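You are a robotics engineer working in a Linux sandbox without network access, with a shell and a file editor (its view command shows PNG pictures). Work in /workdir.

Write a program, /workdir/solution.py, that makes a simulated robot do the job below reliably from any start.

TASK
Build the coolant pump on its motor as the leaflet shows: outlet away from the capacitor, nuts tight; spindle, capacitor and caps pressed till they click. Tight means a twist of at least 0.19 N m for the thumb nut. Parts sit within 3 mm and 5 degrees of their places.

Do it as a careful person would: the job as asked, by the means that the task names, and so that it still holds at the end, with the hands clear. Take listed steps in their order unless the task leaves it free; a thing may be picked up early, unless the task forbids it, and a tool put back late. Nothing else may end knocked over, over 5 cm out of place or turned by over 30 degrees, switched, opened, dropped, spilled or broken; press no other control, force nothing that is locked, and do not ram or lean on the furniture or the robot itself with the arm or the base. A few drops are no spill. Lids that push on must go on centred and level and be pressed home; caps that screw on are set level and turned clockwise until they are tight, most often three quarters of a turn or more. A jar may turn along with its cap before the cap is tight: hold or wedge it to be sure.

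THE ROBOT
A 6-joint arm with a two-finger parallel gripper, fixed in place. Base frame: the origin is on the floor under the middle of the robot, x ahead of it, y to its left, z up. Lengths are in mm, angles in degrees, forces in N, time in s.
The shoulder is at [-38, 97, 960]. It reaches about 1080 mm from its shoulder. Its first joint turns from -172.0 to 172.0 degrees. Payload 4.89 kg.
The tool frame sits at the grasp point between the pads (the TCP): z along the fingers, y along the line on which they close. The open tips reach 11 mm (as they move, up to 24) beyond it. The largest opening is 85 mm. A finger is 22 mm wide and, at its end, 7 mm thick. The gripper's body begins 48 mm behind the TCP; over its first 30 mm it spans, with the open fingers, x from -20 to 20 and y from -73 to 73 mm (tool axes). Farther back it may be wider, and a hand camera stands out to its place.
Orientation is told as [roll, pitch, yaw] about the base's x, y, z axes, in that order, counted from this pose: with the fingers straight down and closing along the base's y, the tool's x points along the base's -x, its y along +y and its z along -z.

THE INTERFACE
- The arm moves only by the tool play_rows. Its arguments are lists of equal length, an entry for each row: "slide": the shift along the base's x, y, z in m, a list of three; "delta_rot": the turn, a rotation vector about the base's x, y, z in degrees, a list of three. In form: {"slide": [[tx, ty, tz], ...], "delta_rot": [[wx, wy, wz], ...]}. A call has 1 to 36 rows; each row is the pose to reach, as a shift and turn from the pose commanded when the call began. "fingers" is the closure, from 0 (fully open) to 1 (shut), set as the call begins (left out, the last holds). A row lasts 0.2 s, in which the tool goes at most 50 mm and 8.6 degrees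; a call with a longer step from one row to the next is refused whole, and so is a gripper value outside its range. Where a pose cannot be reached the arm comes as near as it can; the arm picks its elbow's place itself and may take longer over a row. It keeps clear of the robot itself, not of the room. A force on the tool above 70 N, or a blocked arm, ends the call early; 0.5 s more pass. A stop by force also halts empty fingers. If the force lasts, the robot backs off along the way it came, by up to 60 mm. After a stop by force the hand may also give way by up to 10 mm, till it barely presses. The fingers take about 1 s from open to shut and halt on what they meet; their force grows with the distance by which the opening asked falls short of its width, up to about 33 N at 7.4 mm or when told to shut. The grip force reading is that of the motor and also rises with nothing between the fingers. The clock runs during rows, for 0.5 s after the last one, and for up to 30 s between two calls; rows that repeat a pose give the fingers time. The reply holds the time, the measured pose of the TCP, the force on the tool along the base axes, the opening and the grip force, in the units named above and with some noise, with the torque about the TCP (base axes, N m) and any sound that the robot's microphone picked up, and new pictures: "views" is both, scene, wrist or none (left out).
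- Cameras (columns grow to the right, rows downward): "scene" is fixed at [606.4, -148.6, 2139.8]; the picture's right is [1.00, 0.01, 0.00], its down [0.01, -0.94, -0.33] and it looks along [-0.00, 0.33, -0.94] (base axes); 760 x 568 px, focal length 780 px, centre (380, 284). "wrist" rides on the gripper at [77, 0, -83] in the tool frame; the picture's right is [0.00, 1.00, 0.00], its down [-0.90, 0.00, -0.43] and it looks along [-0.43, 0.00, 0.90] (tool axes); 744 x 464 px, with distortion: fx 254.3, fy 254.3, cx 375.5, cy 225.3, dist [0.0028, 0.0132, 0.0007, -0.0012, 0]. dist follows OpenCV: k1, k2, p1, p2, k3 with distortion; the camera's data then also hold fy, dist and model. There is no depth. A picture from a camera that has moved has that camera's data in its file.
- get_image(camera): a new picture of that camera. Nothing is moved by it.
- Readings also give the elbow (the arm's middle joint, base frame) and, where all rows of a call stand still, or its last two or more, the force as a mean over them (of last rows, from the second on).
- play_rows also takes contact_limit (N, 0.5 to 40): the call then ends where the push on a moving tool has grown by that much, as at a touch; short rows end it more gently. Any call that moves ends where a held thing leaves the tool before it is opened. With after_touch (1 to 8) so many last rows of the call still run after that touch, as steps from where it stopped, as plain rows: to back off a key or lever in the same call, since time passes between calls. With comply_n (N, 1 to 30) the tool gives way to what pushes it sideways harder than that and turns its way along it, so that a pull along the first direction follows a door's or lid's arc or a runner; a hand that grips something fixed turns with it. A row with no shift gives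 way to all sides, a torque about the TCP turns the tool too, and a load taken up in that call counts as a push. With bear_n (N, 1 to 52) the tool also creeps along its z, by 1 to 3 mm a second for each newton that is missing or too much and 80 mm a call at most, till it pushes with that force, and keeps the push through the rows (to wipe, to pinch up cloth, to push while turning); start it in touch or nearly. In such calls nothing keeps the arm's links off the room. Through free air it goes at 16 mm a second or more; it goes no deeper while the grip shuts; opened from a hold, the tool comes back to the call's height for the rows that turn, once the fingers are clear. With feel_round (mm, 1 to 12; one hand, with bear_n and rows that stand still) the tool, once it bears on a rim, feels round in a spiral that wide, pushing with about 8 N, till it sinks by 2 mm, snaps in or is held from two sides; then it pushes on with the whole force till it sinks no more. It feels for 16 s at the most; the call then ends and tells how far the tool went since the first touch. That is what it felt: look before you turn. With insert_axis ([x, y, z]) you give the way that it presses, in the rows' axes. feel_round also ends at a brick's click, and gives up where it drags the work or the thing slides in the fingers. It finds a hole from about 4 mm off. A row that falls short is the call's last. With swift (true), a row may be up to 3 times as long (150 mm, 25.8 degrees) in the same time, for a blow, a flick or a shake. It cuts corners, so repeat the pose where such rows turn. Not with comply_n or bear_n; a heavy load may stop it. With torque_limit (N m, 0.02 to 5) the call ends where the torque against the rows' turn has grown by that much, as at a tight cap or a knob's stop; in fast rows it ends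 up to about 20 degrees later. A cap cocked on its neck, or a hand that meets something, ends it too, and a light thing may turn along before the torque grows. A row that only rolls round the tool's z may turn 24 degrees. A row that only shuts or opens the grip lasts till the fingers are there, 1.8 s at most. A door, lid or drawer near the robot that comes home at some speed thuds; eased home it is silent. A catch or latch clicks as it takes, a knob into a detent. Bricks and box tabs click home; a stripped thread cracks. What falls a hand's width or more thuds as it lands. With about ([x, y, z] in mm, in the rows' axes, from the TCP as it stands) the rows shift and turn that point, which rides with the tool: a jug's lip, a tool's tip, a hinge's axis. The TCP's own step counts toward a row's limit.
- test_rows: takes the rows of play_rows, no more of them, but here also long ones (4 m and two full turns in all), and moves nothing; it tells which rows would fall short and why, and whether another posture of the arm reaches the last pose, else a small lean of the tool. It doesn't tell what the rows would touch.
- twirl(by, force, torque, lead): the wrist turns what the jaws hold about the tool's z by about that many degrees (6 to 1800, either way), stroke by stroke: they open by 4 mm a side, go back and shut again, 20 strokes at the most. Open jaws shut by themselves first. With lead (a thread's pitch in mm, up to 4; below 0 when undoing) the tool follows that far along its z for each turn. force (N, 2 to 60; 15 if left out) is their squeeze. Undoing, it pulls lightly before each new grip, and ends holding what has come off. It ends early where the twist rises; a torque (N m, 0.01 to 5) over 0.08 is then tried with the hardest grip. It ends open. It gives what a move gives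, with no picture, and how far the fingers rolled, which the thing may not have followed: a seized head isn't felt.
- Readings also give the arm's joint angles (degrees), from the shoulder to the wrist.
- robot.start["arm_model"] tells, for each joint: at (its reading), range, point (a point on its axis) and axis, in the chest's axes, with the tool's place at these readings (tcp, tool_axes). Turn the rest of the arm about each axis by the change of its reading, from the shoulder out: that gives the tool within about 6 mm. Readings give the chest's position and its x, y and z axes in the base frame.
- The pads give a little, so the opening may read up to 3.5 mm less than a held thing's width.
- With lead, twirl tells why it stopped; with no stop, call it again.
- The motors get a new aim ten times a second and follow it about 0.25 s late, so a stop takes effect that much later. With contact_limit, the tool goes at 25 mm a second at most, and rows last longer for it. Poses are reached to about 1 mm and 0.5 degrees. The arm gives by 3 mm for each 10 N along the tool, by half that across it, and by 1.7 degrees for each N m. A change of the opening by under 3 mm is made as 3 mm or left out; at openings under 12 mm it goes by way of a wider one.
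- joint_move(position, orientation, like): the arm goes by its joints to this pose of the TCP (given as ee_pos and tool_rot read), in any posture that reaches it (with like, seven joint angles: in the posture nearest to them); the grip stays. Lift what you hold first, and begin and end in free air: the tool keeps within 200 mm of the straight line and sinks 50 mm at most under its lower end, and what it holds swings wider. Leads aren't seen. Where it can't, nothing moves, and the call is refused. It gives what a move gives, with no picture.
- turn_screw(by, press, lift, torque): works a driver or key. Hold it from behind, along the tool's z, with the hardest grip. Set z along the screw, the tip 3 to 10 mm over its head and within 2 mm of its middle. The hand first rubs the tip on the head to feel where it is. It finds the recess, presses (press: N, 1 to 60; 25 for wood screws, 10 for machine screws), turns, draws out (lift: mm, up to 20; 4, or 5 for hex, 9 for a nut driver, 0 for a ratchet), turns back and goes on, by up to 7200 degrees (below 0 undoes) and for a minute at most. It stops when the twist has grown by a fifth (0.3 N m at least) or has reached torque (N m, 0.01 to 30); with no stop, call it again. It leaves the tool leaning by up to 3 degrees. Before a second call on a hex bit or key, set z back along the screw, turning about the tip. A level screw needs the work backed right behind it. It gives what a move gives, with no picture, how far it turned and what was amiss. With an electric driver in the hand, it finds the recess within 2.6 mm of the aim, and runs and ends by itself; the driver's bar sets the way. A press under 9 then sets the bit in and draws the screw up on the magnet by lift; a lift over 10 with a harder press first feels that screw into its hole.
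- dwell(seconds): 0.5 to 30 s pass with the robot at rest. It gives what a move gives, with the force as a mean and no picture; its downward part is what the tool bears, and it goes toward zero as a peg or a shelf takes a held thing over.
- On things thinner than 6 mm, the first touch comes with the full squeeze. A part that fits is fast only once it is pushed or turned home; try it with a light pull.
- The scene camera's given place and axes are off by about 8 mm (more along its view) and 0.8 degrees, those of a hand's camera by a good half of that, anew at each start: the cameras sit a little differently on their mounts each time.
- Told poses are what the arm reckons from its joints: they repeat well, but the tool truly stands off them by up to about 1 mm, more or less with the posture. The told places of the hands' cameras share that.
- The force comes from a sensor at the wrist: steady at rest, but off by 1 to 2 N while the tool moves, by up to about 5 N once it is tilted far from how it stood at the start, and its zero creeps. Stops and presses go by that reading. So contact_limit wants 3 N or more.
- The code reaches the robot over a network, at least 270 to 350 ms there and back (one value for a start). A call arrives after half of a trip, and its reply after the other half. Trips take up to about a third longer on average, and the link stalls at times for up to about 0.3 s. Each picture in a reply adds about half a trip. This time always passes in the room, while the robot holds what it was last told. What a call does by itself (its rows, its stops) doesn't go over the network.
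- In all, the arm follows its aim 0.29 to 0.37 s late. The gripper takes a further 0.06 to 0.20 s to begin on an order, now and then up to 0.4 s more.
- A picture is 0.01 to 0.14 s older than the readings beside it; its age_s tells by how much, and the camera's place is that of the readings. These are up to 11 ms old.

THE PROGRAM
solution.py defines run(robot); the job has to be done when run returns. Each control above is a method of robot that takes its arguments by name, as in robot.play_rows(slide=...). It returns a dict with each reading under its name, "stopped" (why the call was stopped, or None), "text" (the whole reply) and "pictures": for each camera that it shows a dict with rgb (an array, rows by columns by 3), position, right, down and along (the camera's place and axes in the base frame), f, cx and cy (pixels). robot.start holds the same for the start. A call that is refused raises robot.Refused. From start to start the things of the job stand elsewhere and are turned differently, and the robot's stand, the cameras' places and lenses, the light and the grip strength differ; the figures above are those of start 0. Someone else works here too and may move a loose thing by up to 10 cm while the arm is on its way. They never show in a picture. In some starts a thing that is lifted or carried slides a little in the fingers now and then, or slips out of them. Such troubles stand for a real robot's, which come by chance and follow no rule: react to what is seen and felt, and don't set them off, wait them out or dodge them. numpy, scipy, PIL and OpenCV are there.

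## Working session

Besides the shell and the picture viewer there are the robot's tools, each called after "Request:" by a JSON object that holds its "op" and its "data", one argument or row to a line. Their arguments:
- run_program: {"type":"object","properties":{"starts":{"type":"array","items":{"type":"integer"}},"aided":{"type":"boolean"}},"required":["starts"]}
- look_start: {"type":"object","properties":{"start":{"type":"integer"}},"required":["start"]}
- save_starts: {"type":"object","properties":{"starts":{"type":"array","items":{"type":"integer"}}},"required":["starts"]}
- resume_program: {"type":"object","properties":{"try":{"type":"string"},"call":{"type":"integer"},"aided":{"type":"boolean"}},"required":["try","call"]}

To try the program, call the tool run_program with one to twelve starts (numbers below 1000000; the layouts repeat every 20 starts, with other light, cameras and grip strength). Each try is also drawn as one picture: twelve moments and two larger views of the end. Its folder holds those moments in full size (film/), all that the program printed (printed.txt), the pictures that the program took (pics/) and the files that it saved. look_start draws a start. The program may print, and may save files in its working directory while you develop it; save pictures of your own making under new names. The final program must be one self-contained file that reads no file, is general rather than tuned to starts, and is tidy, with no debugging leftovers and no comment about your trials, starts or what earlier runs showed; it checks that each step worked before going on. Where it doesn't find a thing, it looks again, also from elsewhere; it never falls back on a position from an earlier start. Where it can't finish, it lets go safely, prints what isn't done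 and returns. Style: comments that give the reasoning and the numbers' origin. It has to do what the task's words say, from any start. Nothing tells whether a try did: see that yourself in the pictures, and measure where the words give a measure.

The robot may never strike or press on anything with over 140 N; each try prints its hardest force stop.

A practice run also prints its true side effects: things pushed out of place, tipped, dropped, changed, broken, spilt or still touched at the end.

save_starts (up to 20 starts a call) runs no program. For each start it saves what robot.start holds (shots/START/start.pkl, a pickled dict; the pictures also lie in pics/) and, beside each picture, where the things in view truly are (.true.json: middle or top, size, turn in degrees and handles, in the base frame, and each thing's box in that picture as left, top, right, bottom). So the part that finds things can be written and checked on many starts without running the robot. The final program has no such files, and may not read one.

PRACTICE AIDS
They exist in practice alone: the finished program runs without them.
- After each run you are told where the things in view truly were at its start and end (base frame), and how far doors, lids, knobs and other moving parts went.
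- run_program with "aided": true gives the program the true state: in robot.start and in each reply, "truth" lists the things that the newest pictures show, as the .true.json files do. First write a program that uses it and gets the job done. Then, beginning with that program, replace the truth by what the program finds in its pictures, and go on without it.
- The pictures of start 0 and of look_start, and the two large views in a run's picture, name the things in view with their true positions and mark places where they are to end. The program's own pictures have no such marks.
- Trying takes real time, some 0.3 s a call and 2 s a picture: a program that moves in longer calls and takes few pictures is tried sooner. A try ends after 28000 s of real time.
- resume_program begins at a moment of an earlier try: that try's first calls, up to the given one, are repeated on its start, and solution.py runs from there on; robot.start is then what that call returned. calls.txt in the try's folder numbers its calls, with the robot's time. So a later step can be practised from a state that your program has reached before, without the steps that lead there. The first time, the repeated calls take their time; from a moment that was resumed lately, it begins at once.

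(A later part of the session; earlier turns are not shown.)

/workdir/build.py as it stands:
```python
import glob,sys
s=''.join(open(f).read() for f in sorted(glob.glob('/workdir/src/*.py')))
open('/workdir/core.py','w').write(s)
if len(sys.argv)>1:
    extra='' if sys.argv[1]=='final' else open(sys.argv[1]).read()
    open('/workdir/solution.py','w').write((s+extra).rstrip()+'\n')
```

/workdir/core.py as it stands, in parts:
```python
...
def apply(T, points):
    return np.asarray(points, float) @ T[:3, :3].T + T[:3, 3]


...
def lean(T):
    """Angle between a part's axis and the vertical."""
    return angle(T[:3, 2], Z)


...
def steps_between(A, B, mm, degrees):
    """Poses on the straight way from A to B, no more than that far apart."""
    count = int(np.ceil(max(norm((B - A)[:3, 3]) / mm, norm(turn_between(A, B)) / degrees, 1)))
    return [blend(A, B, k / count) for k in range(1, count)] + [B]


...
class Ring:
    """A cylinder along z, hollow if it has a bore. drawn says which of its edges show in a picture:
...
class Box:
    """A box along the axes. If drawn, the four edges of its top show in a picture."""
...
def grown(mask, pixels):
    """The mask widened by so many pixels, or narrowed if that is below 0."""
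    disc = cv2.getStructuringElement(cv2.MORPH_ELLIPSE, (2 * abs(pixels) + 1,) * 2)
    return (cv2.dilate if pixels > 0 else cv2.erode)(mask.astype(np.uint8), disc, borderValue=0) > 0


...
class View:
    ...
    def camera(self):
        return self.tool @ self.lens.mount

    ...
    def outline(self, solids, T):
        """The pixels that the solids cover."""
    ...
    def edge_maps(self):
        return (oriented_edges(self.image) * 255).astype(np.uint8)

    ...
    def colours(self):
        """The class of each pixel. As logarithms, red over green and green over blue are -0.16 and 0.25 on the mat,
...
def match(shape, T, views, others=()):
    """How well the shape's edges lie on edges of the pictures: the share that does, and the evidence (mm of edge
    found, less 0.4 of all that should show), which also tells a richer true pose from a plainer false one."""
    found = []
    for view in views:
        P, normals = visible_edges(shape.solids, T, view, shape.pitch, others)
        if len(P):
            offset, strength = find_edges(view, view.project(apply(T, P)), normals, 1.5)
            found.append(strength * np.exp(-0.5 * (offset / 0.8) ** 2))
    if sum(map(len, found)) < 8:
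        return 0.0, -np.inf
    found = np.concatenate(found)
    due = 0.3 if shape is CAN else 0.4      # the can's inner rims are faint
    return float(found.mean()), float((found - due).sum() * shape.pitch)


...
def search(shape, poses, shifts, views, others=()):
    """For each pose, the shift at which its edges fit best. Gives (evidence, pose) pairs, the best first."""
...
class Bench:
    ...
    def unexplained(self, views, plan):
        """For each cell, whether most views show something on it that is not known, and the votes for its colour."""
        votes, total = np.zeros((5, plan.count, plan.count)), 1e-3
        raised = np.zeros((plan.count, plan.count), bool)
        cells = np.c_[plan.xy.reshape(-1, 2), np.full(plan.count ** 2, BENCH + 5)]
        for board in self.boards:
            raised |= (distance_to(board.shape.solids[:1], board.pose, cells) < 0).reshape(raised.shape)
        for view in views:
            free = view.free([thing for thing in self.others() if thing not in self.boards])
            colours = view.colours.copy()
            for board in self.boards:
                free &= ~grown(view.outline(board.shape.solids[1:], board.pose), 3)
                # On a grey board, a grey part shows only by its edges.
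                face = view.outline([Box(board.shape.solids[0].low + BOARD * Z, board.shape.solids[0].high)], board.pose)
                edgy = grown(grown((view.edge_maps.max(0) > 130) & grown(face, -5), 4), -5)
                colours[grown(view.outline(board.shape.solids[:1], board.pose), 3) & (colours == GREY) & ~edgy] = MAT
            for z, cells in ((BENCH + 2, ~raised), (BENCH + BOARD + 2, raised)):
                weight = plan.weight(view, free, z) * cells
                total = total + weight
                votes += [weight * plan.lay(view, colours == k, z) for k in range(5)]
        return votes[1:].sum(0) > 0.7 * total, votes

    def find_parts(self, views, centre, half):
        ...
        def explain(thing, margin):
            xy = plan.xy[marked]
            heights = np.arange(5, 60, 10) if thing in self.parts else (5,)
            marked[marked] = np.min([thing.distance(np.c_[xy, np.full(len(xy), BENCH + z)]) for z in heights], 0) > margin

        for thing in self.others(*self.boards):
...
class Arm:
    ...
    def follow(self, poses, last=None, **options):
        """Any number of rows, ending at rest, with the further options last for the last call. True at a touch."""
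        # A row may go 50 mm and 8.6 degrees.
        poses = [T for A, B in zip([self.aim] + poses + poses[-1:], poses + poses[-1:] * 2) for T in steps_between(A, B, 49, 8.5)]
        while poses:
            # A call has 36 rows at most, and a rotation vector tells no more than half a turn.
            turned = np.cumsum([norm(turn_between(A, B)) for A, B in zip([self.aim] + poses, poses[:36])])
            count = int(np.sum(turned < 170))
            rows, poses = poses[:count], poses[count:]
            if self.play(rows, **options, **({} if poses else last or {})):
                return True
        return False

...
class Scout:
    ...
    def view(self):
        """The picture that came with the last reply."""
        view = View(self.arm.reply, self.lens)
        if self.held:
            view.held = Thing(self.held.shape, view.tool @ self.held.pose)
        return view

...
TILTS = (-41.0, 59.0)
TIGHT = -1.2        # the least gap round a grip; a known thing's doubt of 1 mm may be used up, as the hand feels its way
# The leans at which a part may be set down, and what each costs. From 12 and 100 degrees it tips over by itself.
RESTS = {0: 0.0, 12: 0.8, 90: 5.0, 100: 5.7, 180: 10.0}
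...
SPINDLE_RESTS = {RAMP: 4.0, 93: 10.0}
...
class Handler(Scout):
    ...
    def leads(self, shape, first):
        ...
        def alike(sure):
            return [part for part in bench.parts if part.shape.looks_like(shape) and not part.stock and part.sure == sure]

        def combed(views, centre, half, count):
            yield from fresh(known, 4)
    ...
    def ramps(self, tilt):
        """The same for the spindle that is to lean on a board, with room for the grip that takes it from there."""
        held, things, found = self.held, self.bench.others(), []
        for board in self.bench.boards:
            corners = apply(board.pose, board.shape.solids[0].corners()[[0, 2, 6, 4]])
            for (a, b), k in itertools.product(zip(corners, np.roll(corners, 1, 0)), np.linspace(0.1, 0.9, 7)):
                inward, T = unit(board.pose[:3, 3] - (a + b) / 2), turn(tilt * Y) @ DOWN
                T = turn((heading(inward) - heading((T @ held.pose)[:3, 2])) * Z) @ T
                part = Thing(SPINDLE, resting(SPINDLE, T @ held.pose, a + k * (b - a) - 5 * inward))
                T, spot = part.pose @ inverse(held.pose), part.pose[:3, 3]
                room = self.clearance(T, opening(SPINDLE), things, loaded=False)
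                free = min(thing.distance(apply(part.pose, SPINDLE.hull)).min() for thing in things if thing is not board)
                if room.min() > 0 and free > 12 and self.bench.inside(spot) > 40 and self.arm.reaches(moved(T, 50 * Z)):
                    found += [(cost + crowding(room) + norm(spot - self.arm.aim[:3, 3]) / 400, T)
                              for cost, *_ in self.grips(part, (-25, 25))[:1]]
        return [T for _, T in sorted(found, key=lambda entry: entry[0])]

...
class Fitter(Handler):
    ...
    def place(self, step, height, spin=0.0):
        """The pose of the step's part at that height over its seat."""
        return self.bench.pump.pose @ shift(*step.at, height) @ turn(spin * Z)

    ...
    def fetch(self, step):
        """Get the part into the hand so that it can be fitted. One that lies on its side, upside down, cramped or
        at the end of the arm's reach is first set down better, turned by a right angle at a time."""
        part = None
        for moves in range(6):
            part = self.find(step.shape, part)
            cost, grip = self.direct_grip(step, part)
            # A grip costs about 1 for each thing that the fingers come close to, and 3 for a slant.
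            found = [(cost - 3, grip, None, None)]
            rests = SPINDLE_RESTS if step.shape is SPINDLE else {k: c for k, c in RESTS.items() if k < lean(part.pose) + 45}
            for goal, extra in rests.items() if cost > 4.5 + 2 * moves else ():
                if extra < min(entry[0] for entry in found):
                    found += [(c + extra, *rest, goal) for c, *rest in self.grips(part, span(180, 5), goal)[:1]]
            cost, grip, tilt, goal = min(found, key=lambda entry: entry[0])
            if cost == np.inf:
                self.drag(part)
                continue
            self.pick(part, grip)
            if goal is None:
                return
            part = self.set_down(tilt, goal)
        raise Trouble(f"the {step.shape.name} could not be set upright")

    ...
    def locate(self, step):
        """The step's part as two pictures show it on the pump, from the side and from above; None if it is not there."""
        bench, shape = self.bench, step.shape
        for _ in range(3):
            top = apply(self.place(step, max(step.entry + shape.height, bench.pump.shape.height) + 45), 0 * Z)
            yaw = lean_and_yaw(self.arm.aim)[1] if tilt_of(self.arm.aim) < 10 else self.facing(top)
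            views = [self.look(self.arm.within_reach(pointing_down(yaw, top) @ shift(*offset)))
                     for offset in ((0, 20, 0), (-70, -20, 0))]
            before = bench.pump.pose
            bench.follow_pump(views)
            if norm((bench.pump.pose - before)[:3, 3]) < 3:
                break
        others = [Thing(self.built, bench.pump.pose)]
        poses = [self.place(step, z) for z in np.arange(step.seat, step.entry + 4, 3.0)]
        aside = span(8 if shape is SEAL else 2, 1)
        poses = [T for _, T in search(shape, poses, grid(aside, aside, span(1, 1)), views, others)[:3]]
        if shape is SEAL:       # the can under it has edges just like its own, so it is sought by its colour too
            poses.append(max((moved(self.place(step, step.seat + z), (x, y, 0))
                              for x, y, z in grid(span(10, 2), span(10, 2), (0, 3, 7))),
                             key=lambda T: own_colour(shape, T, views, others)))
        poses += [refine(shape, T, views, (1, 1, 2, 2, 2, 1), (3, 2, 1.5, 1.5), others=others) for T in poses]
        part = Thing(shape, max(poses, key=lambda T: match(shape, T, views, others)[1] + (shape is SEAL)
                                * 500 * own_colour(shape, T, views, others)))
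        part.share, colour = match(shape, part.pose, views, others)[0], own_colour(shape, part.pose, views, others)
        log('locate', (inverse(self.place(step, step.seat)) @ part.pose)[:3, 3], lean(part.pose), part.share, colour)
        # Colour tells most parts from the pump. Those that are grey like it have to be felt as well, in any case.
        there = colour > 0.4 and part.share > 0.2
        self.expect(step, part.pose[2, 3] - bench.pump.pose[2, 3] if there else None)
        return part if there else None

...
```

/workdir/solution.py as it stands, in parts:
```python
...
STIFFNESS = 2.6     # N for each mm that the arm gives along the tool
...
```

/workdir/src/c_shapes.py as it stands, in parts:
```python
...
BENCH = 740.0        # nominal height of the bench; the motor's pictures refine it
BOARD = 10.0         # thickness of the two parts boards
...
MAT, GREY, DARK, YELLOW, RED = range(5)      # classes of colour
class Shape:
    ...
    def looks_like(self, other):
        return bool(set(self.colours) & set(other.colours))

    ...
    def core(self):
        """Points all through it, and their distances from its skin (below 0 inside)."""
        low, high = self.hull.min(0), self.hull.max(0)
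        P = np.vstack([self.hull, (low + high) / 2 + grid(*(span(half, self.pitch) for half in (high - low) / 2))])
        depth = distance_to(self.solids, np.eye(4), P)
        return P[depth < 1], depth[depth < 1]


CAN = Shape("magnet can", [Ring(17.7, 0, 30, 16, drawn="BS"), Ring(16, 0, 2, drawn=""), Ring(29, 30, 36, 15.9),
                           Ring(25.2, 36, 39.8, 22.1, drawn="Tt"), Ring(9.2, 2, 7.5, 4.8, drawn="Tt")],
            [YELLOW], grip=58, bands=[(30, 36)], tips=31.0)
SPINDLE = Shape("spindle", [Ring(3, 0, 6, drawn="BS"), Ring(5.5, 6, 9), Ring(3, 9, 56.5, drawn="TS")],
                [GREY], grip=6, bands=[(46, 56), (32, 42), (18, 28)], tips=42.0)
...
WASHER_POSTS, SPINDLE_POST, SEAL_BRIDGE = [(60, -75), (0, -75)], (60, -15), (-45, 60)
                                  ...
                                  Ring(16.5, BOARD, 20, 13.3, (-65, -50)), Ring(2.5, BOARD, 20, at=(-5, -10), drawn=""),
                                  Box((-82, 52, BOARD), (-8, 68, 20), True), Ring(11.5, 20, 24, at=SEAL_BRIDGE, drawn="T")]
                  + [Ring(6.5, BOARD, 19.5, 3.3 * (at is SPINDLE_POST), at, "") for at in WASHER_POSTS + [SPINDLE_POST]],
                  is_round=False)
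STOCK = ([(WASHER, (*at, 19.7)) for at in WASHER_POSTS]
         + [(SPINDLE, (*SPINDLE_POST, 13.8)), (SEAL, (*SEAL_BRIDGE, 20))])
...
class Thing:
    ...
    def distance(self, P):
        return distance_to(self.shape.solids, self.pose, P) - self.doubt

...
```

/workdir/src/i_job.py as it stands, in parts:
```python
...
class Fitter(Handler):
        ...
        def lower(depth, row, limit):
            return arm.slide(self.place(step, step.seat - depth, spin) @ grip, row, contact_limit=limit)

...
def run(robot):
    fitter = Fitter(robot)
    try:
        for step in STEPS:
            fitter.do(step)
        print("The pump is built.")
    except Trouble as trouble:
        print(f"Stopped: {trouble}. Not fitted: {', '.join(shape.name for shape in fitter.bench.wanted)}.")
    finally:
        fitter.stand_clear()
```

```bash
cd /workdir && python3 - <<'E'
from dev.ed import *
sub('src/c_shapes.py','''                                  Box((-82, 52, BOARD), (-8, 68, 20), True), Ring(11.5, 20, 24, at=SEAL_BRIDGE, drawn="T")]
                  + [Ring(6.5, BOARD, 19.5, 3.3 * (at is SPINDLE_POST), at, "") for at in WASHER_POSTS + [SPINDLE_POST]],
                  is_round=False)
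''','''                                  Box((-82, 52, BOARD), (-8, 68, 20), True), Ring(11.5, 20, 24, 0, SEAL_BRIDGE, "T")]
                  + [Ring(6.5, BOARD, 19.5, 0, at, "") for at in WASHER_POSTS]
                  + [Ring(6.5, BOARD, 19.5, 3.3, SPINDLE_POST, "")], is_round=False)
''')
sub('src/e_bench.py','''                face = view.outline([Box(board.shape.solids[0].low + BOARD * Z, board.shape.solids[0].high)], board.pose)
                edgy = grown(grown((view.edge_maps.max(0) > 130) & grown(face, -5), 4), -5)
                colours[grown(view.outline(board.shape.solids[:1], board.pose), 3) & (colours == GREY) & ~edgy] = MAT
''','''                slab = board.shape.solids[0]
                face = view.outline([Box(slab.low + BOARD * Z, slab.high)], board.pose)
                edgy = grown(grown((view.edge_maps.max(0) > 130) & grown(face, -5), 4), -5)
                colours[grown(view.outline([slab], board.pose), 3) & (colours == GREY) & ~edgy] = MAT
''')
sub('src/e_bench.py','''            marked[marked] = np.min([thing.distance(np.c_[xy, np.full(len(xy), BENCH + z)]) for z in heights], 0) > margin
''','''            distances = [thing.distance(np.c_[xy, np.full(len(xy), BENCH + z)]) for z in heights]
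            marked[marked] = np.min(distances, 0) > margin
''')
sub('src/f_arm.py','''        # A row may go 50 mm and 8.6 degrees.
        poses = [T for A, B in zip([self.aim] + poses + poses[-1:], poses + poses[-1:] * 2) for T in steps_between(A, B, 49, 8.5)]
''','''        # A row may go 50 mm and 8.6 degrees. Two more rows at the end let the arm catch up with its aim.
        corners = [self.aim] + poses + poses[-1:] * 2
        poses = [T for A, B in zip(corners, corners[1:]) for T in steps_between(A, B, 49, 8.5)]
''')
sub('src/h_handler.py','''TIGHT = -1.2        # the least gap round a grip; a known thing's doubt of 1 mm may be used up, as the hand feels its way
''','''TIGHT = -1.2        # the least gap round a grip; a thing's doubt of 1 mm may be used up, as the hand feels its way
''')
sub('src/h_handler.py','''            return [part for part in bench.parts if part.shape.looks_like(shape) and not part.stock and part.sure == sure]
''','''            return [part for part in bench.parts
                    if part.shape.looks_like(shape) and not part.stock and part.sure == sure]
''')
sub('src/h_handler.py','''                free = min(thing.distance(apply(part.pose, SPINDLE.hull)).min() for thing in things if thing is not board)
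''','''                hull = apply(part.pose, SPINDLE.hull)
                free = min(thing.distance(hull).min() for thing in things if thing is not board)
''')
sub('src/i_job.py','''            rests = SPINDLE_RESTS if step.shape is SPINDLE else {k: c for k, c in RESTS.items() if k < lean(part.pose) + 45}
''','''            rests = {goal: extra for goal, extra in RESTS.items() if goal < lean(part.pose) + 45}
            rests = SPINDLE_RESTS if step.shape is SPINDLE else rests
''')
sub('src/i_job.py','''"""The step's part as two pictures show it on the pump, from the side and from above; None if it is not there."""''','''"""The step's part as two pictures show it on the pump, from the side and from above, or None."""''')
sub('src/d_vision.py','''    due = 0.3 if shape is CAN else 0.4      # the can's inner rims are faint
''','''    due = {CAN: 0.3, SPINDLE: 0.35}.get(shape, 0.4)     # the can's inner rims are faint, and so is white on grey
''')
s=open('src/a_head.py').read()
open('src/a_head.py','w').write('''"""Builds the coolant pump on its motor in the leaflet's order: magnet can, spindle, washer, impeller, washer, seal,
casing with its outlet away from the capacitor, four thumb nuts crosswise, two port caps and the capacitor.

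Everything is found with the wrist camera, by fitting the edges of simple solids to its pictures. A tour over the bench
gives a rough plan of it, and pictures of the motor from six sides calibrate the camera. Then each part is
  1. looked at from close by, and set upright on the mat first if it lies so that it cannot be fitted,
  2. picked up, and checked for how it sits in the fingers,
  3. lowered by touch into its place on the pump, which is found anew each time,
  4. pushed till it clicks or turned till it is tight, and looked at in its place.
After any mishap the hand draws back and sets down what it holds, the bench is surveyed again and the step begins anew.

Lengths are in mm, angles in degrees and forces in N; poses are 4 x 4 matrices in the base frame.
"""
'''+s)
open('build.py','w').write('''import glob,sys,re
s=''.join(open(f).read() for f in sorted(glob.glob('/workdir/src/*.py')))
open('/workdir/core.py','w').write(s)
if len(sys.argv)>1:
    if sys.argv[1]=='final':
        s=re.sub(r'(?m)^ +log\\(.*\\n','',s); extra=''
        assert not re.search(r'(?<![.\\w])log\\(',s) and max(map(len,s.splitlines()))<=120
    else: extra=open(sys.argv[1]).read()
    open('/workdir/solution.py','w').write((s+extra).rstrip()+'\\n'); compile(s+extra,'solution.py','exec')
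''')
E
python3 build.py final && wc -l solution.py && grep -n "hit = \|touched = \|stop = " solution.py; sed -n '/def press/,/def centre_seal/p' solution.py
```

```text
2117 solution.py
1174:        stop = self.call("play_rows", slide=[((T - start)[:3, 3] / 1000).tolist() for T in poses],
1930:                touched = way < -0.1 and arm.slide(moved(arm.aim, way * Z), row, contact_limit=push)
1948:            stop = self.arm.call("twirl", by=1440, torque=0.25, lead=1.25, force=20)
1976:            hit = lower((force + 4 * row) / STIFFNESS, row, force)
    def press(self, step):
        """Push the part home with the fingertips, harder each time. Push fits take up to 45 N."""
        arm = self.arm
        grip = shift(z=step.shape.height + fingertip(step.tips)) @ DOWN
        arm.set_fingers(step.tips)
        spin = self.hover(step, lambda: grip, step.tips)

        def lower(depth, row, limit):
            return arm.slide(self.place(step, step.seat - depth, spin) @ grip, row, contact_limit=limit)

        self.offered = lower(6, 2.0, 4)         # if the tips meet nothing, the part is not there
        # A stop comes 0.3 s late, which adds 4 N for each mm of a row.
        for force, row in ((22, 1.0), (34, 1.5), (40, 3.0), (40, 3.0)) if self.offered else ():
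            hit = lower((force + 4 * row) / STIFFNESS, row, force)
            arm.slide(moved(arm.pose, 2 * Z), 5.0)
            lower(6, 1.0, 4)
            # A part that clicks lies only 1 mm higher before it does; without the sound, only the full force tells.
            self.fast = self.foot(inverse(grip)) < step.seat + 2 and (step.fit != CLICK or force == 40)
            if self.fast or step.fit == CLICK and arm.clicked:
                break
        self.expect(step, self.foot(inverse(grip)) if self.offered else None)
        # Under the push, open tips may have closed in on the spindle.
        self.let_go(step.tips and step.tips + 9)

    def centre_seal(self):
```

```bash
cd /workdir && python3 - <<'E'
from dev.ed import *
sub('src/i_job.py',"            hit = lower((force + 4 * row) / STIFFNESS, row, force)\n            log('push', hit, force,","            lower((force + 4 * row) / STIFFNESS, row, force)\n            log('push', force,")
sub('src/i_job.py','''    except Trouble as trouble:
        print(f"Stopped:''','''    except Exception as trouble:        # whatever it was, the hand is to let go safely
        print(f"Stopped:''')
E
python3 build.py final && tail -14 solution.py && mkdir -p bak/src_033 && cp src/*.py bak/src_033/ && cp solution.py bak/solution_033.py
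```

```text
            self.retreat()
            arm.slide(arm.within_reach(moved(arm.aim, max(SURVEY_HEIGHT - arm.aim[2, 3], 0) * Z)))


def run(robot):
    fitter = Fitter(robot)
    try:
        for step in STEPS:
            fitter.do(step)
        print("The pump is built.")
    except Exception as trouble:        # whatever it was, the hand is to let go safely
        print(f"Stopped: {trouble}. Not fitted: {', '.join(shape.name for shape in fitter.bench.wanted)}.")
    finally:
        fitter.stand_clear()
```

Request:
{"op": "run_program", "data": {
  "starts": [100,101,102,103,116,117,118,119,110,104,105,106]
}}

```text
start 100: the program ran to its end; ended at 752 s after 223 calls; force stops 0; side effects: none; picture: runs/033_start100/film.png
truly, at the start (base frame, mm): pump motor middle [582.0, 394.0, 816.0], turned -45.0 degrees; magnet can middle [450.0, 734.0, 760.0], turned -134.0 degrees; thrust washer middle [371.0, 475.0, 761.0], turned -38.0 degrees; magnet impeller middle [521.0, 524.0, 758.0], turned -145.0 degrees; thrust washer middle [323.0, 511.0, 761.0], turned -38.0 degrees; casing seal middle [371.0, 646.0, 762.0], turned -38.0 degrees; pump casing middle [927.0, 164.0, 787.0], turned 47.0 degrees; ceramic spindle middle [407.0, 522.0, 782.0], turned -38.0 degrees; thumb nut middle [804.0, 344.0, 752.0], turned -142.0 degrees; thumb nut middle [453.0, 264.0, 747.0], turned -2.0 degrees; thumb nut middle [694.0, 33.0, 747.0], turned -13.0 degrees; thumb nut middle [734.0, 430.0, 747.0], turned 30.0 degrees; port cap middle [818.0, 49.0, 754.0], turned -108.0 degrees; port cap middle [605.0, 236.0, 748.0], turned -39.0 degrees; motor capacitor middle [193.0, 552.0, 752.0], turned -81.0 degrees; parts board middle [369.0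, 571.0, 761.0], turned -38.0 degrees
truly, at the end (base frame, mm): pump motor middle [582.0, 394.0, 816.0], turned -45.0 degrees; magnet can middle [595.0, 382.0, 834.0], turned -149.0 degrees; magnet impeller middle [595.0, 382.0, 851.0], turned -162.0 degrees; casing seal middle [371.0, 646.0, 762.0], turned -38.0 degrees; pump casing middle [927.0, 164.0, 787.0], turned 47.0 degrees; ceramic spindle middle [595.0, 382.0, 847.0], turned -63.0 degrees; thumb nut middle [804.0, 344.0, 752.0], turned -142.0 degrees; thumb nut middle [453.0, 264.0, 747.0], turned -2.0 degrees; thumb nut middle [694.0, 33.0, 747.0], turned -13.0 degrees; thumb nut middle [734.0, 430.0, 747.0], turned 30.0 degrees; port cap middle [818.0, 49.0, 754.0], turned -108.0 degrees; port cap middle [605.0, 236.0, 748.0], turned -39.0 degrees; motor capacitor middle [193.0, 552.0, 752.0], turned -81.0 degrees; leaflet middle [905.0, 504.0, 873.0], turned -33.0 degrees; parts board middle [805.0, 188.0, 748.0], turned -53.0 degrees; parts board middle [369.0, 571.0, 761.0], turned -38.0 degrees
Stopped: the impeller could not be fitted. Not fitted: impeller, thrust washer, seal, casing, thumb nut, thumb nut, thumb nut, thumb nut, port cap, port cap, capacitor.

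start 101: the program ran to its end; ended at 2388 s after 426 calls; force stops 1, the hardest at 70 N; side effects: none; picture: runs/033_start101/film.png
truly, at the start (base frame, mm): pump motor middle [518.0, 434.0, 816.0], turned 54.0 degrees; magnet can middle [129.0, 619.0, 760.0], turned -46.0 degrees; thrust washer middle [258.0, 470.0, 761.0], turned -45.0 degrees; magnet impeller middle [225.0, 370.0, 758.0], turned -87.0 degrees; thrust washer middle [216.0, 513.0, 761.0], turned -45.0 degrees; casing seal middle [279.0, 640.0, 762.0], turned -45.0 degrees; pump casing middle [449.0, 218.0, 781.0], turned 171.0 degrees; ceramic spindle middle [301.0, 513.0, 782.0], turned -45.0 degrees; thumb nut middle [321.0, 378.0, 747.0], turned 81.0 degrees; thumb nut middle [597.0, 144.0, 757.0], turned 88.0 degrees; thumb nut middle [779.0, 348.0, 747.0], turned 36.0 degrees; thumb nut middle [262.0, 316.0, 747.0], turned -18.0 degrees; port cap middle [688.0, 381.0, 748.0], turned 76.0 degrees; port cap middle [375.0, 351.0, 748.0], turned 177.0 degrees; motor capacitor middle [408.0, 624.0, 752.0], turned -45.0 degrees; parts board middle [269.0, 566.0, 761.0], turned -45.0 degrees
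truly, at the end (base frame, mm): pump motor middle [518.0, 433.0, 816.0], turned 54.0 degrees; pump casing middle [540.0, 461.0, 881.0], turned 54.0 degrees; thumb nut middle [521.0, 497.0, 891.0], turned 58.0 degrees; thumb nut middle [479.0, 440.0, 891.0], turned 111.0 degrees; thumb nut middle [536.0, 398.0, 891.0], turned 50.0 degrees; thumb nut middle [578.0, 455.0, 891.0], turned -53.0 degrees; port cap middle [529.0, 447.0, 913.0], turned 132.0 degrees; port cap middle [571.0, 504.0, 913.0], turned 171.0 degrees; motor capacitor middle [475.0, 375.0, 849.0], turned -126.0 degrees; parts board middle [642.0, 183.0, 748.0], turned -49.0 degrees; leaflet middle [691.0, 621.0, 873.0], turned -35.0 degrees
capacitor: the arm did not get there: stopped in row 10: the force on the tool passed its limit at 70 N (the readings are from after the stop); the commanded pose is now the measured one
The pump is built.

start 102: the program ran to its end; ended at 2368 s after 424 calls; force stops 0; side effects: none; picture: runs/033_start102/film.png
truly, at the start (base frame, mm): pump motor middle [330.0, 437.0, 816.0], turned 168.0 degrees; magnet can middle [544.0, 518.0, 760.0], turned 140.0 degrees; thrust washer middle [221.0, 609.0, 761.0], turned -42.0 degrees; magnet impeller middle [432.0, 672.0, 758.0], turned -167.0 degrees; thrust washer middle [176.0, 649.0, 761.0], turned -42.0 degrees; casing seal middle [233.0, 779.0, 762.0], turned -42.0 degrees; pump casing middle [654.0, 335.0, 787.0], turned -61.0 degrees; ceramic spindle middle [261.0, 653.0, 782.0], turned -42.0 degrees; thumb nut middle [598.0, 266.0, 757.0], turned -115.0 degrees; thumb nut middle [535.0, 211.0, 757.0], turned 104.0 degrees; thumb nut middle [659.0, 193.0, 757.0], turned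 21.0 degrees; thumb nut middle [452.0, 567.0, 747.0], turned -31.0 degrees; port cap middle [617.0, 154.0, 758.0], turned -141.0 degrees; port cap middle [382.0, 279.0, 748.0], turned -39.0 degrees; motor capacitor middle [100.0, 622.0, 752.0], turned -82.0 degrees; parts board middle [579.0, 246.0, 748.0], turned -57.0 degrees
truly, at the end (base frame, mm): pump motor middle [330.0, 437.0, 816.0], turned 168.0 degrees; pump casing middle [297.0, 445.0, 881.0], turned 168.0 degrees; thumb nut middle [286.0, 483.0, 891.0], turned -100.0 degrees; thumb nut middle [355.0, 468.0, 891.0], turned 125.0 degrees; thumb nut middle [340.0, 398.0, 891.0], turned 24.0 degrees; thumb nut middle [271.0, 413.0, 891.0], turned -30.0 degrees; port cap middle [245.0, 456.0, 913.0], turned -89.0 degrees; port cap middle [314.0, 441.0, 913.0], turned -19.0 degrees; motor capacitor middle [401.0, 422.0, 850.0], turned -80.0 degrees; parts board middle [227.0, 705.0, 761.0], turned -42.0 degrees; leaflet middle [598.0, 783.0, 873.0], turned -36.0 degrees; parts board middle [579.0, 246.0, 748.0], turned -57.0 degrees
impeller: the part slipped out of the fingers
casing: the part slipped out of the fingers
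The pump is built.

start 103: the program ran to its end; ended at 2433 s after 419 calls; force stops 0; side effects: none; picture: runs/033_start103/film.png
truly, at the start (base frame, mm): pump motor middle [485.0, 357.0, 816.0], turned 50.0 degrees; magnet can middle [216.0, 535.0, 760.0], turned 147.0 degrees; thrust washer middle [324.0, 592.0, 761.0], turned -35.0 degrees; magnet impeller middle [616.0, 566.0, 758.0], turned 103.0 degrees; thrust washer middle [275.0, 627.0, 761.0], turned -35.0 degrees; casing seal middle [317.0, 763.0, 762.0], turned -35.0 degrees; pump casing middle [762.0, 368.0, 787.0], turned -139.0 degrees; ceramic spindle middle [359.0, 641.0, 782.0], turned -35.0 degrees; thumb nut middle [860.0, 344.0, 752.0], turned -137.0 degrees; thumb nut middle [400.0, 457.0, 747.0], turned 166.0 degrees; thumb nut middle [618.0, 173.0, 747.0], turned -3.0 degrees; thumb nut middle [850.0, 225.0, 751.0], turned -125.0 degrees; port cap middle [565.0, 202.0, 748.0], turned -136.0 degrees; port cap middle [614.0, 479.0, 748.0], turned 150.0 degrees; motor capacitor middle [188.0, 662.0, 762.0], turned -172.0 degrees
truly, at the end (base frame, mm): pump motor middle [485.0, 357.0, 816.0], turned 50.0 degrees; pump casing middle [507.0, 385.0, 881.0], turned 50.0 degrees; thumb nut middle [546.0, 375.0, 891.0], turned 32.0 degrees; thumb nut middle [491.0, 420.0, 891.0], turned 178.0 degrees; thumb nut middle [501.0, 321.0, 891.0], turned 11.0 degrees; thumb nut middle [446.0, 366.0, 891.0], turned -58.0 degrees; port cap middle [541.0, 425.0, 913.0], turned -116.0 degrees; port cap middle [496.0, 371.0, 913.0], turned -175.0 degrees; motor capacitor middle [439.0, 301.0, 849.0], turned -153.0 degrees; parts board middle [740.0, 284.0, 748.0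], turned -47.0 degrees
The pump is built.

start 116: the program ran to its end; ended at 2324 s after 423 calls; force stops 0; side effects: none; picture: runs/033_start116/film.png
truly, at the start (base frame, mm): pump motor middle [518.0, 500.0, 816.0], turned 25.0 degrees; magnet can middle [375.0, 858.0, 760.0], turned -92.0 degrees; thrust washer middle [361.0, 599.0, 761.0], turned -52.0 degrees; magnet impeller middle [280.0, 588.0, 758.0], turned -179.0 degrees; thrust washer middle [325.0, 646.0, 761.0], turned -52.0 degrees; casing seal middle [403.0, 764.0, 762.0], turned -52.0 degrees; pump casing middle [871.0, 191.0, 777.0], turned -141.0 degrees; ceramic spindle middle [409.0, 635.0, 782.0], turned -52.0 degrees; thumb nut middle [675.0, 431.0, 747.0], turned 150.0 degrees; thumb nut middle [607.0, 296.0, 757.0], turned 32.0 degrees; thumb nut middle [653.0, 165.0, 747.0], turned -126.0 degrees; thumb nut middle [699.0, 244.0, 757.0], turned 11.0 degrees; port cap middle [755.0, 366.0, 758.0], turned -160.0 degrees; port cap middle [725.0, 552.0, 748.0], turned 54.0 degrees; motor capacitor middle [371.0, 459.0, 752.0], turned -111.0 degrees; parts board middle [384.0, 692.0, 761.0], turned -52.0 degrees
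truly, at the end (base frame, mm): pump motor middle [518.0, 501.0, 816.0], turned 25.0 degrees; pump casing middle [550.0, 516.0, 881.0], turned 25.0 degrees; thumb nut middle [551.0, 555.0, 891.0], turned 25.0 degrees; thumb nut middle [517.0, 461.0, 891.0], turned 38.0 degrees; thumb nut middle [487.0, 525.0, 891.0], turned -116.0 degrees; thumb nut middle [581.0, 491.0, 891.0], turned -1.0 degrees; port cap middle [597.0, 538.0, 913.0], turned -135.0 degrees; port cap middle [534.0, 509.0, 913.0], turned 64.0 degrees; motor capacitor middle [452.0, 470.0, 849.0], turned 122.0 degrees; parts board middle [384.0, 692.0, 761.0], turned -52.0 degrees; leaflet middle [761.0, 774.0, 873.0], turned -53.0 degrees; parts board middle [735.0, 311.0, 748.0], turned -45.0 degrees
The pump is built.

start 117: the program ran to its end; ended at 2075 s after 363 calls; force stops 0; side effects: none; picture: runs/033_start117/film.png
truly, at the start (base frame, mm): pump motor middle [472.0, 365.0, 816.0], turned 131.0 degrees; magnet can middle [381.0, 672.0, 760.0], turned 174.0 degrees; thrust washer middle [228.0, 479.0, 761.0], turned -67.0 degrees; magnet impeller middle [534.0, 483.0, 758.0], turned 87.0 degrees; thrust washer middle [205.0, 534.0, 761.0], turned -67.0 degrees; casing seal middle [311.0, 628.0, 762.0], turned -67.0 degrees; pump casing middle [682.0, 318.0, 787.0], turned 130.0 degrees; ceramic spindle middle [283.0, 502.0, 782.0], turned -67.0 degrees; thumb nut middle [314.0, 355.0, 747.0], turned 126.0 degrees; thumb nut middle [716.0, 141.0, 757.0], turned 18.0 degrees; thumb nut middle [626.0, -23.0, 747.0], turned -169.0 degrees; thumb nut middle [481.0, 130.0, 747.0], turned 53.0 degrees; port cap middle [664.0, 193.0, 758.0], turned 151.0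 degrees; port cap middle [412.0, 194.0, 748.0], turned -170.0 degrees; motor capacitor middle [457.0, 499.0, 753.0], turned -38.0 degrees; parts board middle [273.0, 563.0, 761.0], turned -67.0 degrees
truly, at the end (base frame, mm): pump motor middle [472.0, 365.0, 816.0], turned 131.0 degrees; pump casing middle [450.0, 391.0, 881.0], turned 131.0 degrees; thumb nut middle [411.0, 382.0, 891.0], turned 106.0 degrees; thumb nut middle [464.0, 428.0, 891.0], turned 17.0 degrees; thumb nut middle [457.0, 328.0, 891.0], turned -143.0 degrees; thumb nut middle [511.0, 374.0, 891.0], turned 69.0 degrees; port cap middle [416.0, 431.0, 913.0], turned -173.0 degrees; port cap middle [462.0, 378.0, 913.0], turned -159.0 degrees; motor capacitor middle [520.0, 309.0, 849.0], turned 43.0 degrees; leaflet middle [649.0, 642.0, 873.0], turned -45.0 degrees; parts board middle [665.0, 170.0, 748.0], turned -45.0 degrees; parts board middle [273.0, 563.0, 761.0], turned -67.0 degrees
The pump is built.

start 118: the program ran to its end; ended at 2710 s after 479 calls; force stops 0; side effects: none; picture: runs/033_start118/film.png
truly, at the start (base frame, mm): pump motor middle [497.0, 340.0, 816.0], turned 16.0 degrees; magnet can middle [546.0, 538.0, 760.0], turned -46.0 degrees; thrust washer middle [350.0, 488.0, 761.0], turned -54.0 degrees; magnet impeller middle [345.0, 770.0, 758.0], turned -134.0 degrees; thrust washer middle [315.0, 537.0, 761.0], turned -54.0 degrees; casing seal middle [397.0, 653.0, 762.0], turned -54.0 degrees; pump casing middle [856.0, 234.0, 787.0], turned 6.0 degrees; ceramic spindle middle [399.0, 524.0, 782.0], turned -54.0 degrees; thumb nut middle [595.0, 605.0, 747.0], turned 28.0 degrees; thumb nut middle [694.0, 497.0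, 747.0], turned -104.0 degrees; thumb nut middle [568.0, 196.0, 747.0], turned -91.0 degrees; thumb nut middle [668.0, 447.0, 747.0], turned -19.0 degrees; port cap middle [763.0, 436.0, 748.0], turned 29.0 degrees; port cap middle [781.0, 133.0, 758.0], turned 72.0 degrees; motor capacitor middle [454.0, 516.0, 762.0], turned -38.0 degrees; parts board middle [375.0, 581.0, 761.0], turned -54.0 degrees
truly, at the end (base frame, mm): pump motor middle [497.0, 340.0, 816.0], turned 16.0 degrees; pump casing middle [531.0, 349.0, 881.0], turned 16.0 degrees; thumb nut middle [470.0, 369.0, 891.0], turned -18.0 degrees; thumb nut middle [558.0, 320.0, 891.0], turned -133.0 degrees; thumb nut middle [538.0, 388.0, 891.0], turned -120.0 degrees; thumb nut middle [490.0, 301.0, 891.0], turned -11.0 degrees; port cap middle [581.0, 364.0, 913.0], turned -54.0 degrees; port cap middle [514.0, 345.0, 913.0], turned 100.0 degrees; motor capacitor middle [427.0, 320.0, 849.0], turned -164.0 degrees; parts board middle [735.0, 241.0, 748.0], turned -45.0 degrees; parts board middle [375.0, 581.0, 761.0], turned -54.0 degrees
thrust washer: the part slipped out of the fingers
port cap: the port cap has slid in the fingers
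capacitor: the capacitor has slid in the fingers
The pump is built.

start 119: the program ran to its end; ended at 2091 s after 379 calls; force stops 0; side effects: none; picture: runs/033_start119/film.png
truly, at the start (base frame, mm): pump motor middle [393.0, 379.0, 816.0], turned -49.0 degrees; magnet can middle [185.0, 419.0, 760.0], turned -23.0 degrees; thrust washer middle [227.0, 474.0, 761.0], turned -43.0 degrees; magnet impeller middle [100.0, 475.0, 758.0], turned -35.0 degrees; thrust washer middle [183.0, 515.0, 761.0], turned -43.0 degrees; casing seal middle [242.0, 644.0, 762.0], turned -43.0 degrees; pump casing middle [600.0, 274.0, 787.0], turned 50.0 degrees; ceramic spindle middle [268.0, 518.0, 782.0], turned -43.0 degrees; thumb nut middle [239.0, 356.0, 747.0], turned 114.0 degrees; thumb nut middle [457.0, 159.0, 757.0], turned 54.0 degrees; thumb nut middle [318.0, 196.0, 747.0], turned -172.0 degrees; thumb nut middle [262.0, 302.0, 747.0], turned -75.0 degrees; port cap middle [428.0, 225.0, 748.0], turned -69.0 degrees; port cap middle [749.0, 67.0, 748.0], turned 61.0 degrees; motor capacitor middle [102.0, 653.0, 753.0], turned 12.0 degrees; leaflet middle [650.0, 579.0, 873.0], turned -32.0 degrees
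truly, at the end (base frame, mm): pump motor middle [393.0, 378.0, 816.0], turned -49.0 degrees; pump casing middle [416.0, 352.0, 881.0], turned -49.0 degrees; thumb nut middle [354.0, 368.0, 891.0], turned 84.0 degrees; thumb nut middle [408.0, 415.0, 891.0], turned 70.0 degrees; thumb nut middle [401.0, 315.0, 891.0], turned -178.0 degrees; thumb nut middle [454.0, 362.0, 891.0], turned -146.0 degrees; port cap middle [405.0, 365.0, 913.0], turned -73.0 degrees; port cap middle [451.0, 312.0, 913.0], turned 102.0 degrees; motor capacitor middle [345.0, 433.0, 849.0], turned -172.0 degrees; leaflet middle [650.0, 579.0, 873.0], turned -32.0 degrees; parts board middle [234.0, 570.0, 761.0], turned -43.0 degrees
The pump is built.

start 110: the program ran to its end; ended at 2484 s after 452 calls; force stops 0; side effects: none; picture: runs/033_start110/film.png
truly, at the start (base frame, mm): pump motor middle [511.0, 465.0, 816.0], turned -45.0 degrees; magnet can middle [476.0, 680.0, 760.0], turned 22.0 degrees; thrust washer middle [315.0, 545.0, 761.0], turned -38.0 degrees; magnet impeller middle [456.0, 344.0, 758.0], turned -150.0 degrees; thrust washer middle [268.0, 581.0, 761.0], turned -38.0 degrees; casing seal middle [315.0, 716.0, 762.0], turned -38.0 degrees; pump casing middle [701.0, 397.0, 787.0], turned -162.0 degrees; ceramic spindle middle [352.0, 592.0, 782.0], turned -38.0 degrees; thumb nut middle [853.0, 179.0, 747.0], turned -6.0 degrees; thumb nut middle [606.0, 231.0, 757.0], turned -71.0 degrees; thumb nut middle [345.0, 390.0, 747.0], turned -54.0 degrees; thumb nut middle [413.0, 387.0, 747.0], turned 91.0 degrees; port cap middle [619.0, 291.0, 758.0], turned 78.0 degrees; port cap middle [584.0, 159.0, 748.0], turned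 -58.0 degrees; motor capacitor middle [330.0, 853.0, 753.0], turned -92.0 degrees; parts board middle [700.0, 276.0, 748.0], turned -45.0 degrees
truly, at the end (base frame, mm): pump motor middle [511.0, 465.0, 816.0], turned -45.0 degrees; pump casing middle [535.0, 441.0, 881.0], turned -45.0 degrees; thumb nut middle [523.0, 503.0, 891.0], turned 10.0 degrees; thumb nut middle [523.0, 403.0, 891.0], turned -53.0 degrees; thumb nut middle [473.0, 453.0, 891.0], turned -88.0 degrees; thumb nut middle [573.0, 453.0, 891.0], turned 74.0 degrees; port cap middle [523.0, 453.0, 913.0], turned 90.0 degrees; port cap middle [572.0, 404.0, 913.0], turned -43.0 degrees; motor capacitor middle [459.0, 517.0, 849.0], turned -128.0 degrees; leaflet middle [752.0, 694.0, 873.0], turned -37.0 degrees; parts board middle [314.0, 641.0, 761.0], turned -38.0 degrees; parts board middle [700.0, 276.0, 748.0], turned -45.0 degrees
seal: the part slipped out of the fingers
capacitor: the part slipped out of the fingers
The pump is built.

start 104: the program ran to its end; ended at 3550 s after 643 calls; force stops 0; side effects: none; picture: runs/033_start104/film.png
truly, at the start (base frame, mm): pump motor middle [443.0, 442.0, 816.0], turned 60.0 degrees; magnet can middle [206.0, 433.0, 760.0], turned -154.0 degrees; thrust washer middle [249.0, 488.0, 761.0], turned -49.0 degrees; magnet impeller middle [282.0, 816.0, 758.0], turned -38.0 degrees; thrust washer middle [210.0, 533.0, 761.0], turned -49.0 degrees; casing seal middle [282.0, 656.0, 762.0], turned -49.0 degrees; pump casing middle [758.0, 258.0, 784.0], turned 98.0 degrees; ceramic spindle middle [294.0, 527.0, 782.0], turned -49.0 degrees; thumb nut middle [369.0, 316.0, 747.0], turned -12.0 degrees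; thumb nut middle [361.0, 246.0, 747.0], turned 151.0 degrees; thumb nut middle [530.0, 58.0, 747.0], turned 7.0 degrees; thumb nut middle [411.0, 168.0, 747.0], turned 40.0 degrees; port cap middle [557.0, 344.0, 748.0], turned -94.0 degrees; port cap middle [424.0, 228.0, 748.0], turned -143.0 degrees; motor capacitor middle [368.0, 702.0, 752.0], turned 83.0 degrees; parts board middle [620.0, 206.0, 748.0], turned -49.0 degrees
truly, at the end (base frame, mm): pump motor middle [443.0, 442.0, 816.0], turned 60.0 degrees; pump casing middle [460.0, 473.0, 881.0], turned 60.0 degrees; thumb nut middle [439.0, 505.0, 891.0], turned -7.0 degrees; thumb nut middle [464.0, 408.0, 891.0], turned 160.0 degrees; thumb nut middle [403.0, 444.0, 891.0], turned 34.0 degrees; thumb nut middle [500.0, 470.0, 891.0], turned 52.0 degrees; port cap middle [487.0, 518.0, 914.0], turned -65.0 degrees; port cap middle [452.0, 457.0, 913.0], turned -113.0 degrees; motor capacitor middle [406.0, 379.0, 849.0], turned 89.0 degrees; leaflet middle [614.0, 680.0, 873.0], turned -34.0 degrees; parts board middle [620.0, 206.0, 748.0], turned -49.0 degrees; parts board middle [267.0, 582.0, 761.0], turned -49.0 degrees
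seal: the part slipped out of the fingers
seal: the seal has slid in the fingers
casing: the part slipped out of the fingers
port cap: the part slipped out of the fingers
port cap: the port cap has slid in the fingers
port cap: the port cap has slid in the fingers
The pump is built.

start 105: the program ran to its end; ended at 2914 s after 528 calls; force stops 0; side effects: none; picture: runs/033_start105/film.png
truly, at the start (base frame, mm): pump motor middle [433.0, 307.0, 816.0], turned 46.0 degrees; magnet can middle [113.0, 450.0, 763.0], turned -180.0 degrees; thrust washer middle [273.0, 383.0, 761.0], turned -50.0 degrees; magnet impeller middle [351.0, 661.0, 758.0], turned -62.0 degrees; thrust washer middle [235.0, 429.0, 761.0], turned -50.0 degrees; casing seal middle [310.0, 550.0, 762.0], turned -50.0 degrees; pump casing middle [725.0, 231.0, 787.0], turned -165.0 degrees; ceramic spindle middle [319.0, 422.0, 782.0], turned -50.0 degrees; thumb nut middle [654.0, -53.0, 747.0], turned 141.0 degrees; thumb nut middle [554.0, 497.0, 747.0], turned -77.0 degrees; thumb nut middle [777.0, 128.0, 757.0], turned 31.0 degrees; thumb nut middle [593.0, 378.0, 747.0], turned 100.0 degrees; port cap middle [705.0, 14.0, 754.0], turned -11.0 degrees; port cap middle [489.0, 185.0, 748.0], turned 114.0 degrees; motor capacitor middle [482.0, 523.0, 752.0], turned 150.0 degrees; parts board middle [292.0, 477.0, 761.0], turned -50.0 degrees
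truly, at the end (base frame, mm): pump motor middle [433.0, 307.0, 816.0], turned 46.0 degrees; pump casing middle [458.0, 332.0, 881.0], turned 46.0 degrees; thumb nut middle [395.0, 319.0, 891.0], turned 168.0 degrees; thumb nut middle [446.0, 269.0, 891.0], turned -91.0 degrees; thumb nut middle [495.0, 320.0, 891.0], turned 46.0 degrees; thumb nut middle [444.0, 369.0, 891.0], turned 71.0 degrees; port cap middle [495.0, 370.0, 913.0], turned 61.0 degrees; port cap middle [446.0, 320.0, 913.0], turned 100.0 degrees; motor capacitor middle [382.0, 255.0, 849.0], turned -60.0 degrees; parts board middle [679.0, 159.0, 748.0], turned -44.0 degrees; parts board middle [292.0, 477.0, 761.0], turned -50.0 degrees
capacitor: there is no clear way for the arm
capacitor: there is no clear way for the arm
The pump is built.

start 106: the program ran to its end; ended at 2711 s after 475 calls; force stops 0; side effects: none; picture: runs/033_start106/film.png
truly, at the start (base frame, mm): pump motor middle [621.0, 488.0, 816.0], turned 50.0 degrees; magnet can middle [235.0, 544.0, 760.0], turned -36.0 degrees; thrust washer middle [391.0, 519.0, 761.0], turned -33.0 degrees; magnet impeller middle [520.0, 393.0, 758.0], turned 36.0 degrees; thrust washer middle [340.0, 551.0, 761.0], turned -33.0 degrees; casing seal middle [375.0, 689.0, 762.0], turned -33.0 degrees; pump casing middle [829.0, 307.0, 787.0], turned -67.0 degrees; ceramic spindle middle [423.0, 569.0, 782.0], turned -33.0 degrees; thumb nut middle [581.0, 219.0, 747.0], turned 127.0 degrees; thumb nut middle [791.0, 69.0, 747.0], turned 126.0 degrees; thumb nut middle [764.0, 455.0, 747.0], turned -92.0 degrees; thumb nut middle [753.0, 132.0, 757.0], turned 102.0 degrees; port cap middle [698.0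, 388.0, 748.0], turned 14.0 degrees; port cap middle [636.0, 229.0, 754.0], turned -149.0 degrees; motor capacitor middle [497.0, 624.0, 762.0], turned -48.0 degrees; parts board middle [381.0, 614.0, 761.0], turned -33.0 degrees
truly, at the end (base frame, mm): pump motor middle [621.0, 487.0, 816.0], turned 50.0 degrees; pump casing middle [644.0, 514.0, 881.0], turned 51.0 degrees; thumb nut middle [637.0, 451.0, 891.0], turned 138.0 degrees; thumb nut middle [582.0, 496.0, 891.0], turned 145.0 degrees; thumb nut middle [627.0, 551.0, 891.0], turned 156.0 degrees; thumb nut middle [682.0, 505.0, 891.0], turned 111.0 degrees; port cap middle [632.0, 500.0, 913.0], turned -72.0 degrees; port cap middle [677.0, 554.0, 913.0], turned -155.0 degrees; motor capacitor middle [575.0, 431.0, 849.0], turned -145.0 degrees; leaflet middle [779.0, 689.0, 873.0], turned -37.0 degrees; parts board middle [771.0, 276.0, 748.0], turned -45.0 degrees; parts board middle [381.0, 614.0, 761.0], turned -33.0 degrees
seal: the part slipped out of the fingers
seal: the seal has slid in the fingers
thumb nut: the thumb nut has slid in the fingers
The pump is built.
```

```bash
cd /workdir
ls runs/033_start100 runs/033_start100/pics | head -30; tail -120 runs/033_start100/calls.txt | cut -c1-220 | head -70
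```

```text
runs/033_start100:
calls.txt
film
film.png
pics
printed.txt
solution.py

runs/033_start100/pics:
000_scene.json
000_scene.png
000_wrist.json
000_wrist.png
003_wrist.json
003_wrist.png
005_wrist.json
005_wrist.png
006_wrist.json
006_wrist.png
008_wrist.json
008_wrist.png
009_wrist.json
009_wrist.png
011_wrist.json
011_wrist.png
012_wrist.json
012_wrist.png
014_wrist.json
014_wrist.png
015_wrist.json
104 438.2 s play_rows
105 442.3 s play_rows
106 459.7 s play_rows
107 461.4 s play_rows
108 463.8 s play_rows
109 467.4 s play_rows
110 469.3 s play_rows
111 472.4 s play_rows
112 485.4 s play_rows
113 487.4 s play_rows
114 489.3 s play_rows
115 491.6 s play_rows
116 493.0 s play_rows
117 494.6 s play_rows
118 498.8 s play_rows
119 504.2 s play_rows
120 506.4 s play_rows
121 509.3 s play_rows
122 511.0 s play_rows
123 513.1 s play_rows
124 515.8 s play_rows
125 517.8 s play_rows
126 519.8 s play_rows
127 526.6 s play_rows
128 530.1 s play_rows
129 531.6 s play_rows
130 533.5 s play_rows
131 537.1 s play_rows
132 538.7 s play_rows
133 540.4 s play_rows
134 543.0 s play_rows
135 544.5 s play_rows
136 546.2 s play_rows
137 548.9 s play_rows
138 550.4 s play_rows
139 552.1 s play_rows
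140 553.9 s play_rows
141 556.8 s play_rows
142 558.6 s play_rows
143 560.6 s play_rows
144 563.0 s play_rows
145 565.0 s play_rows
146 567.1 s play_rows
147 573.7 s play_rows
148 577.3 s play_rows
149 578.8 s play_rows
150 580.8 s play_rows
151 584.4 s play_rows
152 586.0 s play_rows
153 587.7 s play_rows
154 590.4 s play_rows
155 591.9 s play_rows
156 593.8 s play_rows
157 596.5 s play_rows
158 598.1 s play_rows
159 599.8 s play_rows
160 601.6 s play_rows
161 604.5 s play_rows
162 606.2 s play_rows
163 608.3 s play_rows
164 610.6 s play_rows
165 612.6 s play_rows
166 614.7 s play_rows
167 621.5 s play_rows
168 625.1 s play_rows
169 626.6 s play_rows
170 628.2 s play_rows
171 631.8 s play_rows
172 633.4 s play_rows
173 635.1 s play_rows
```

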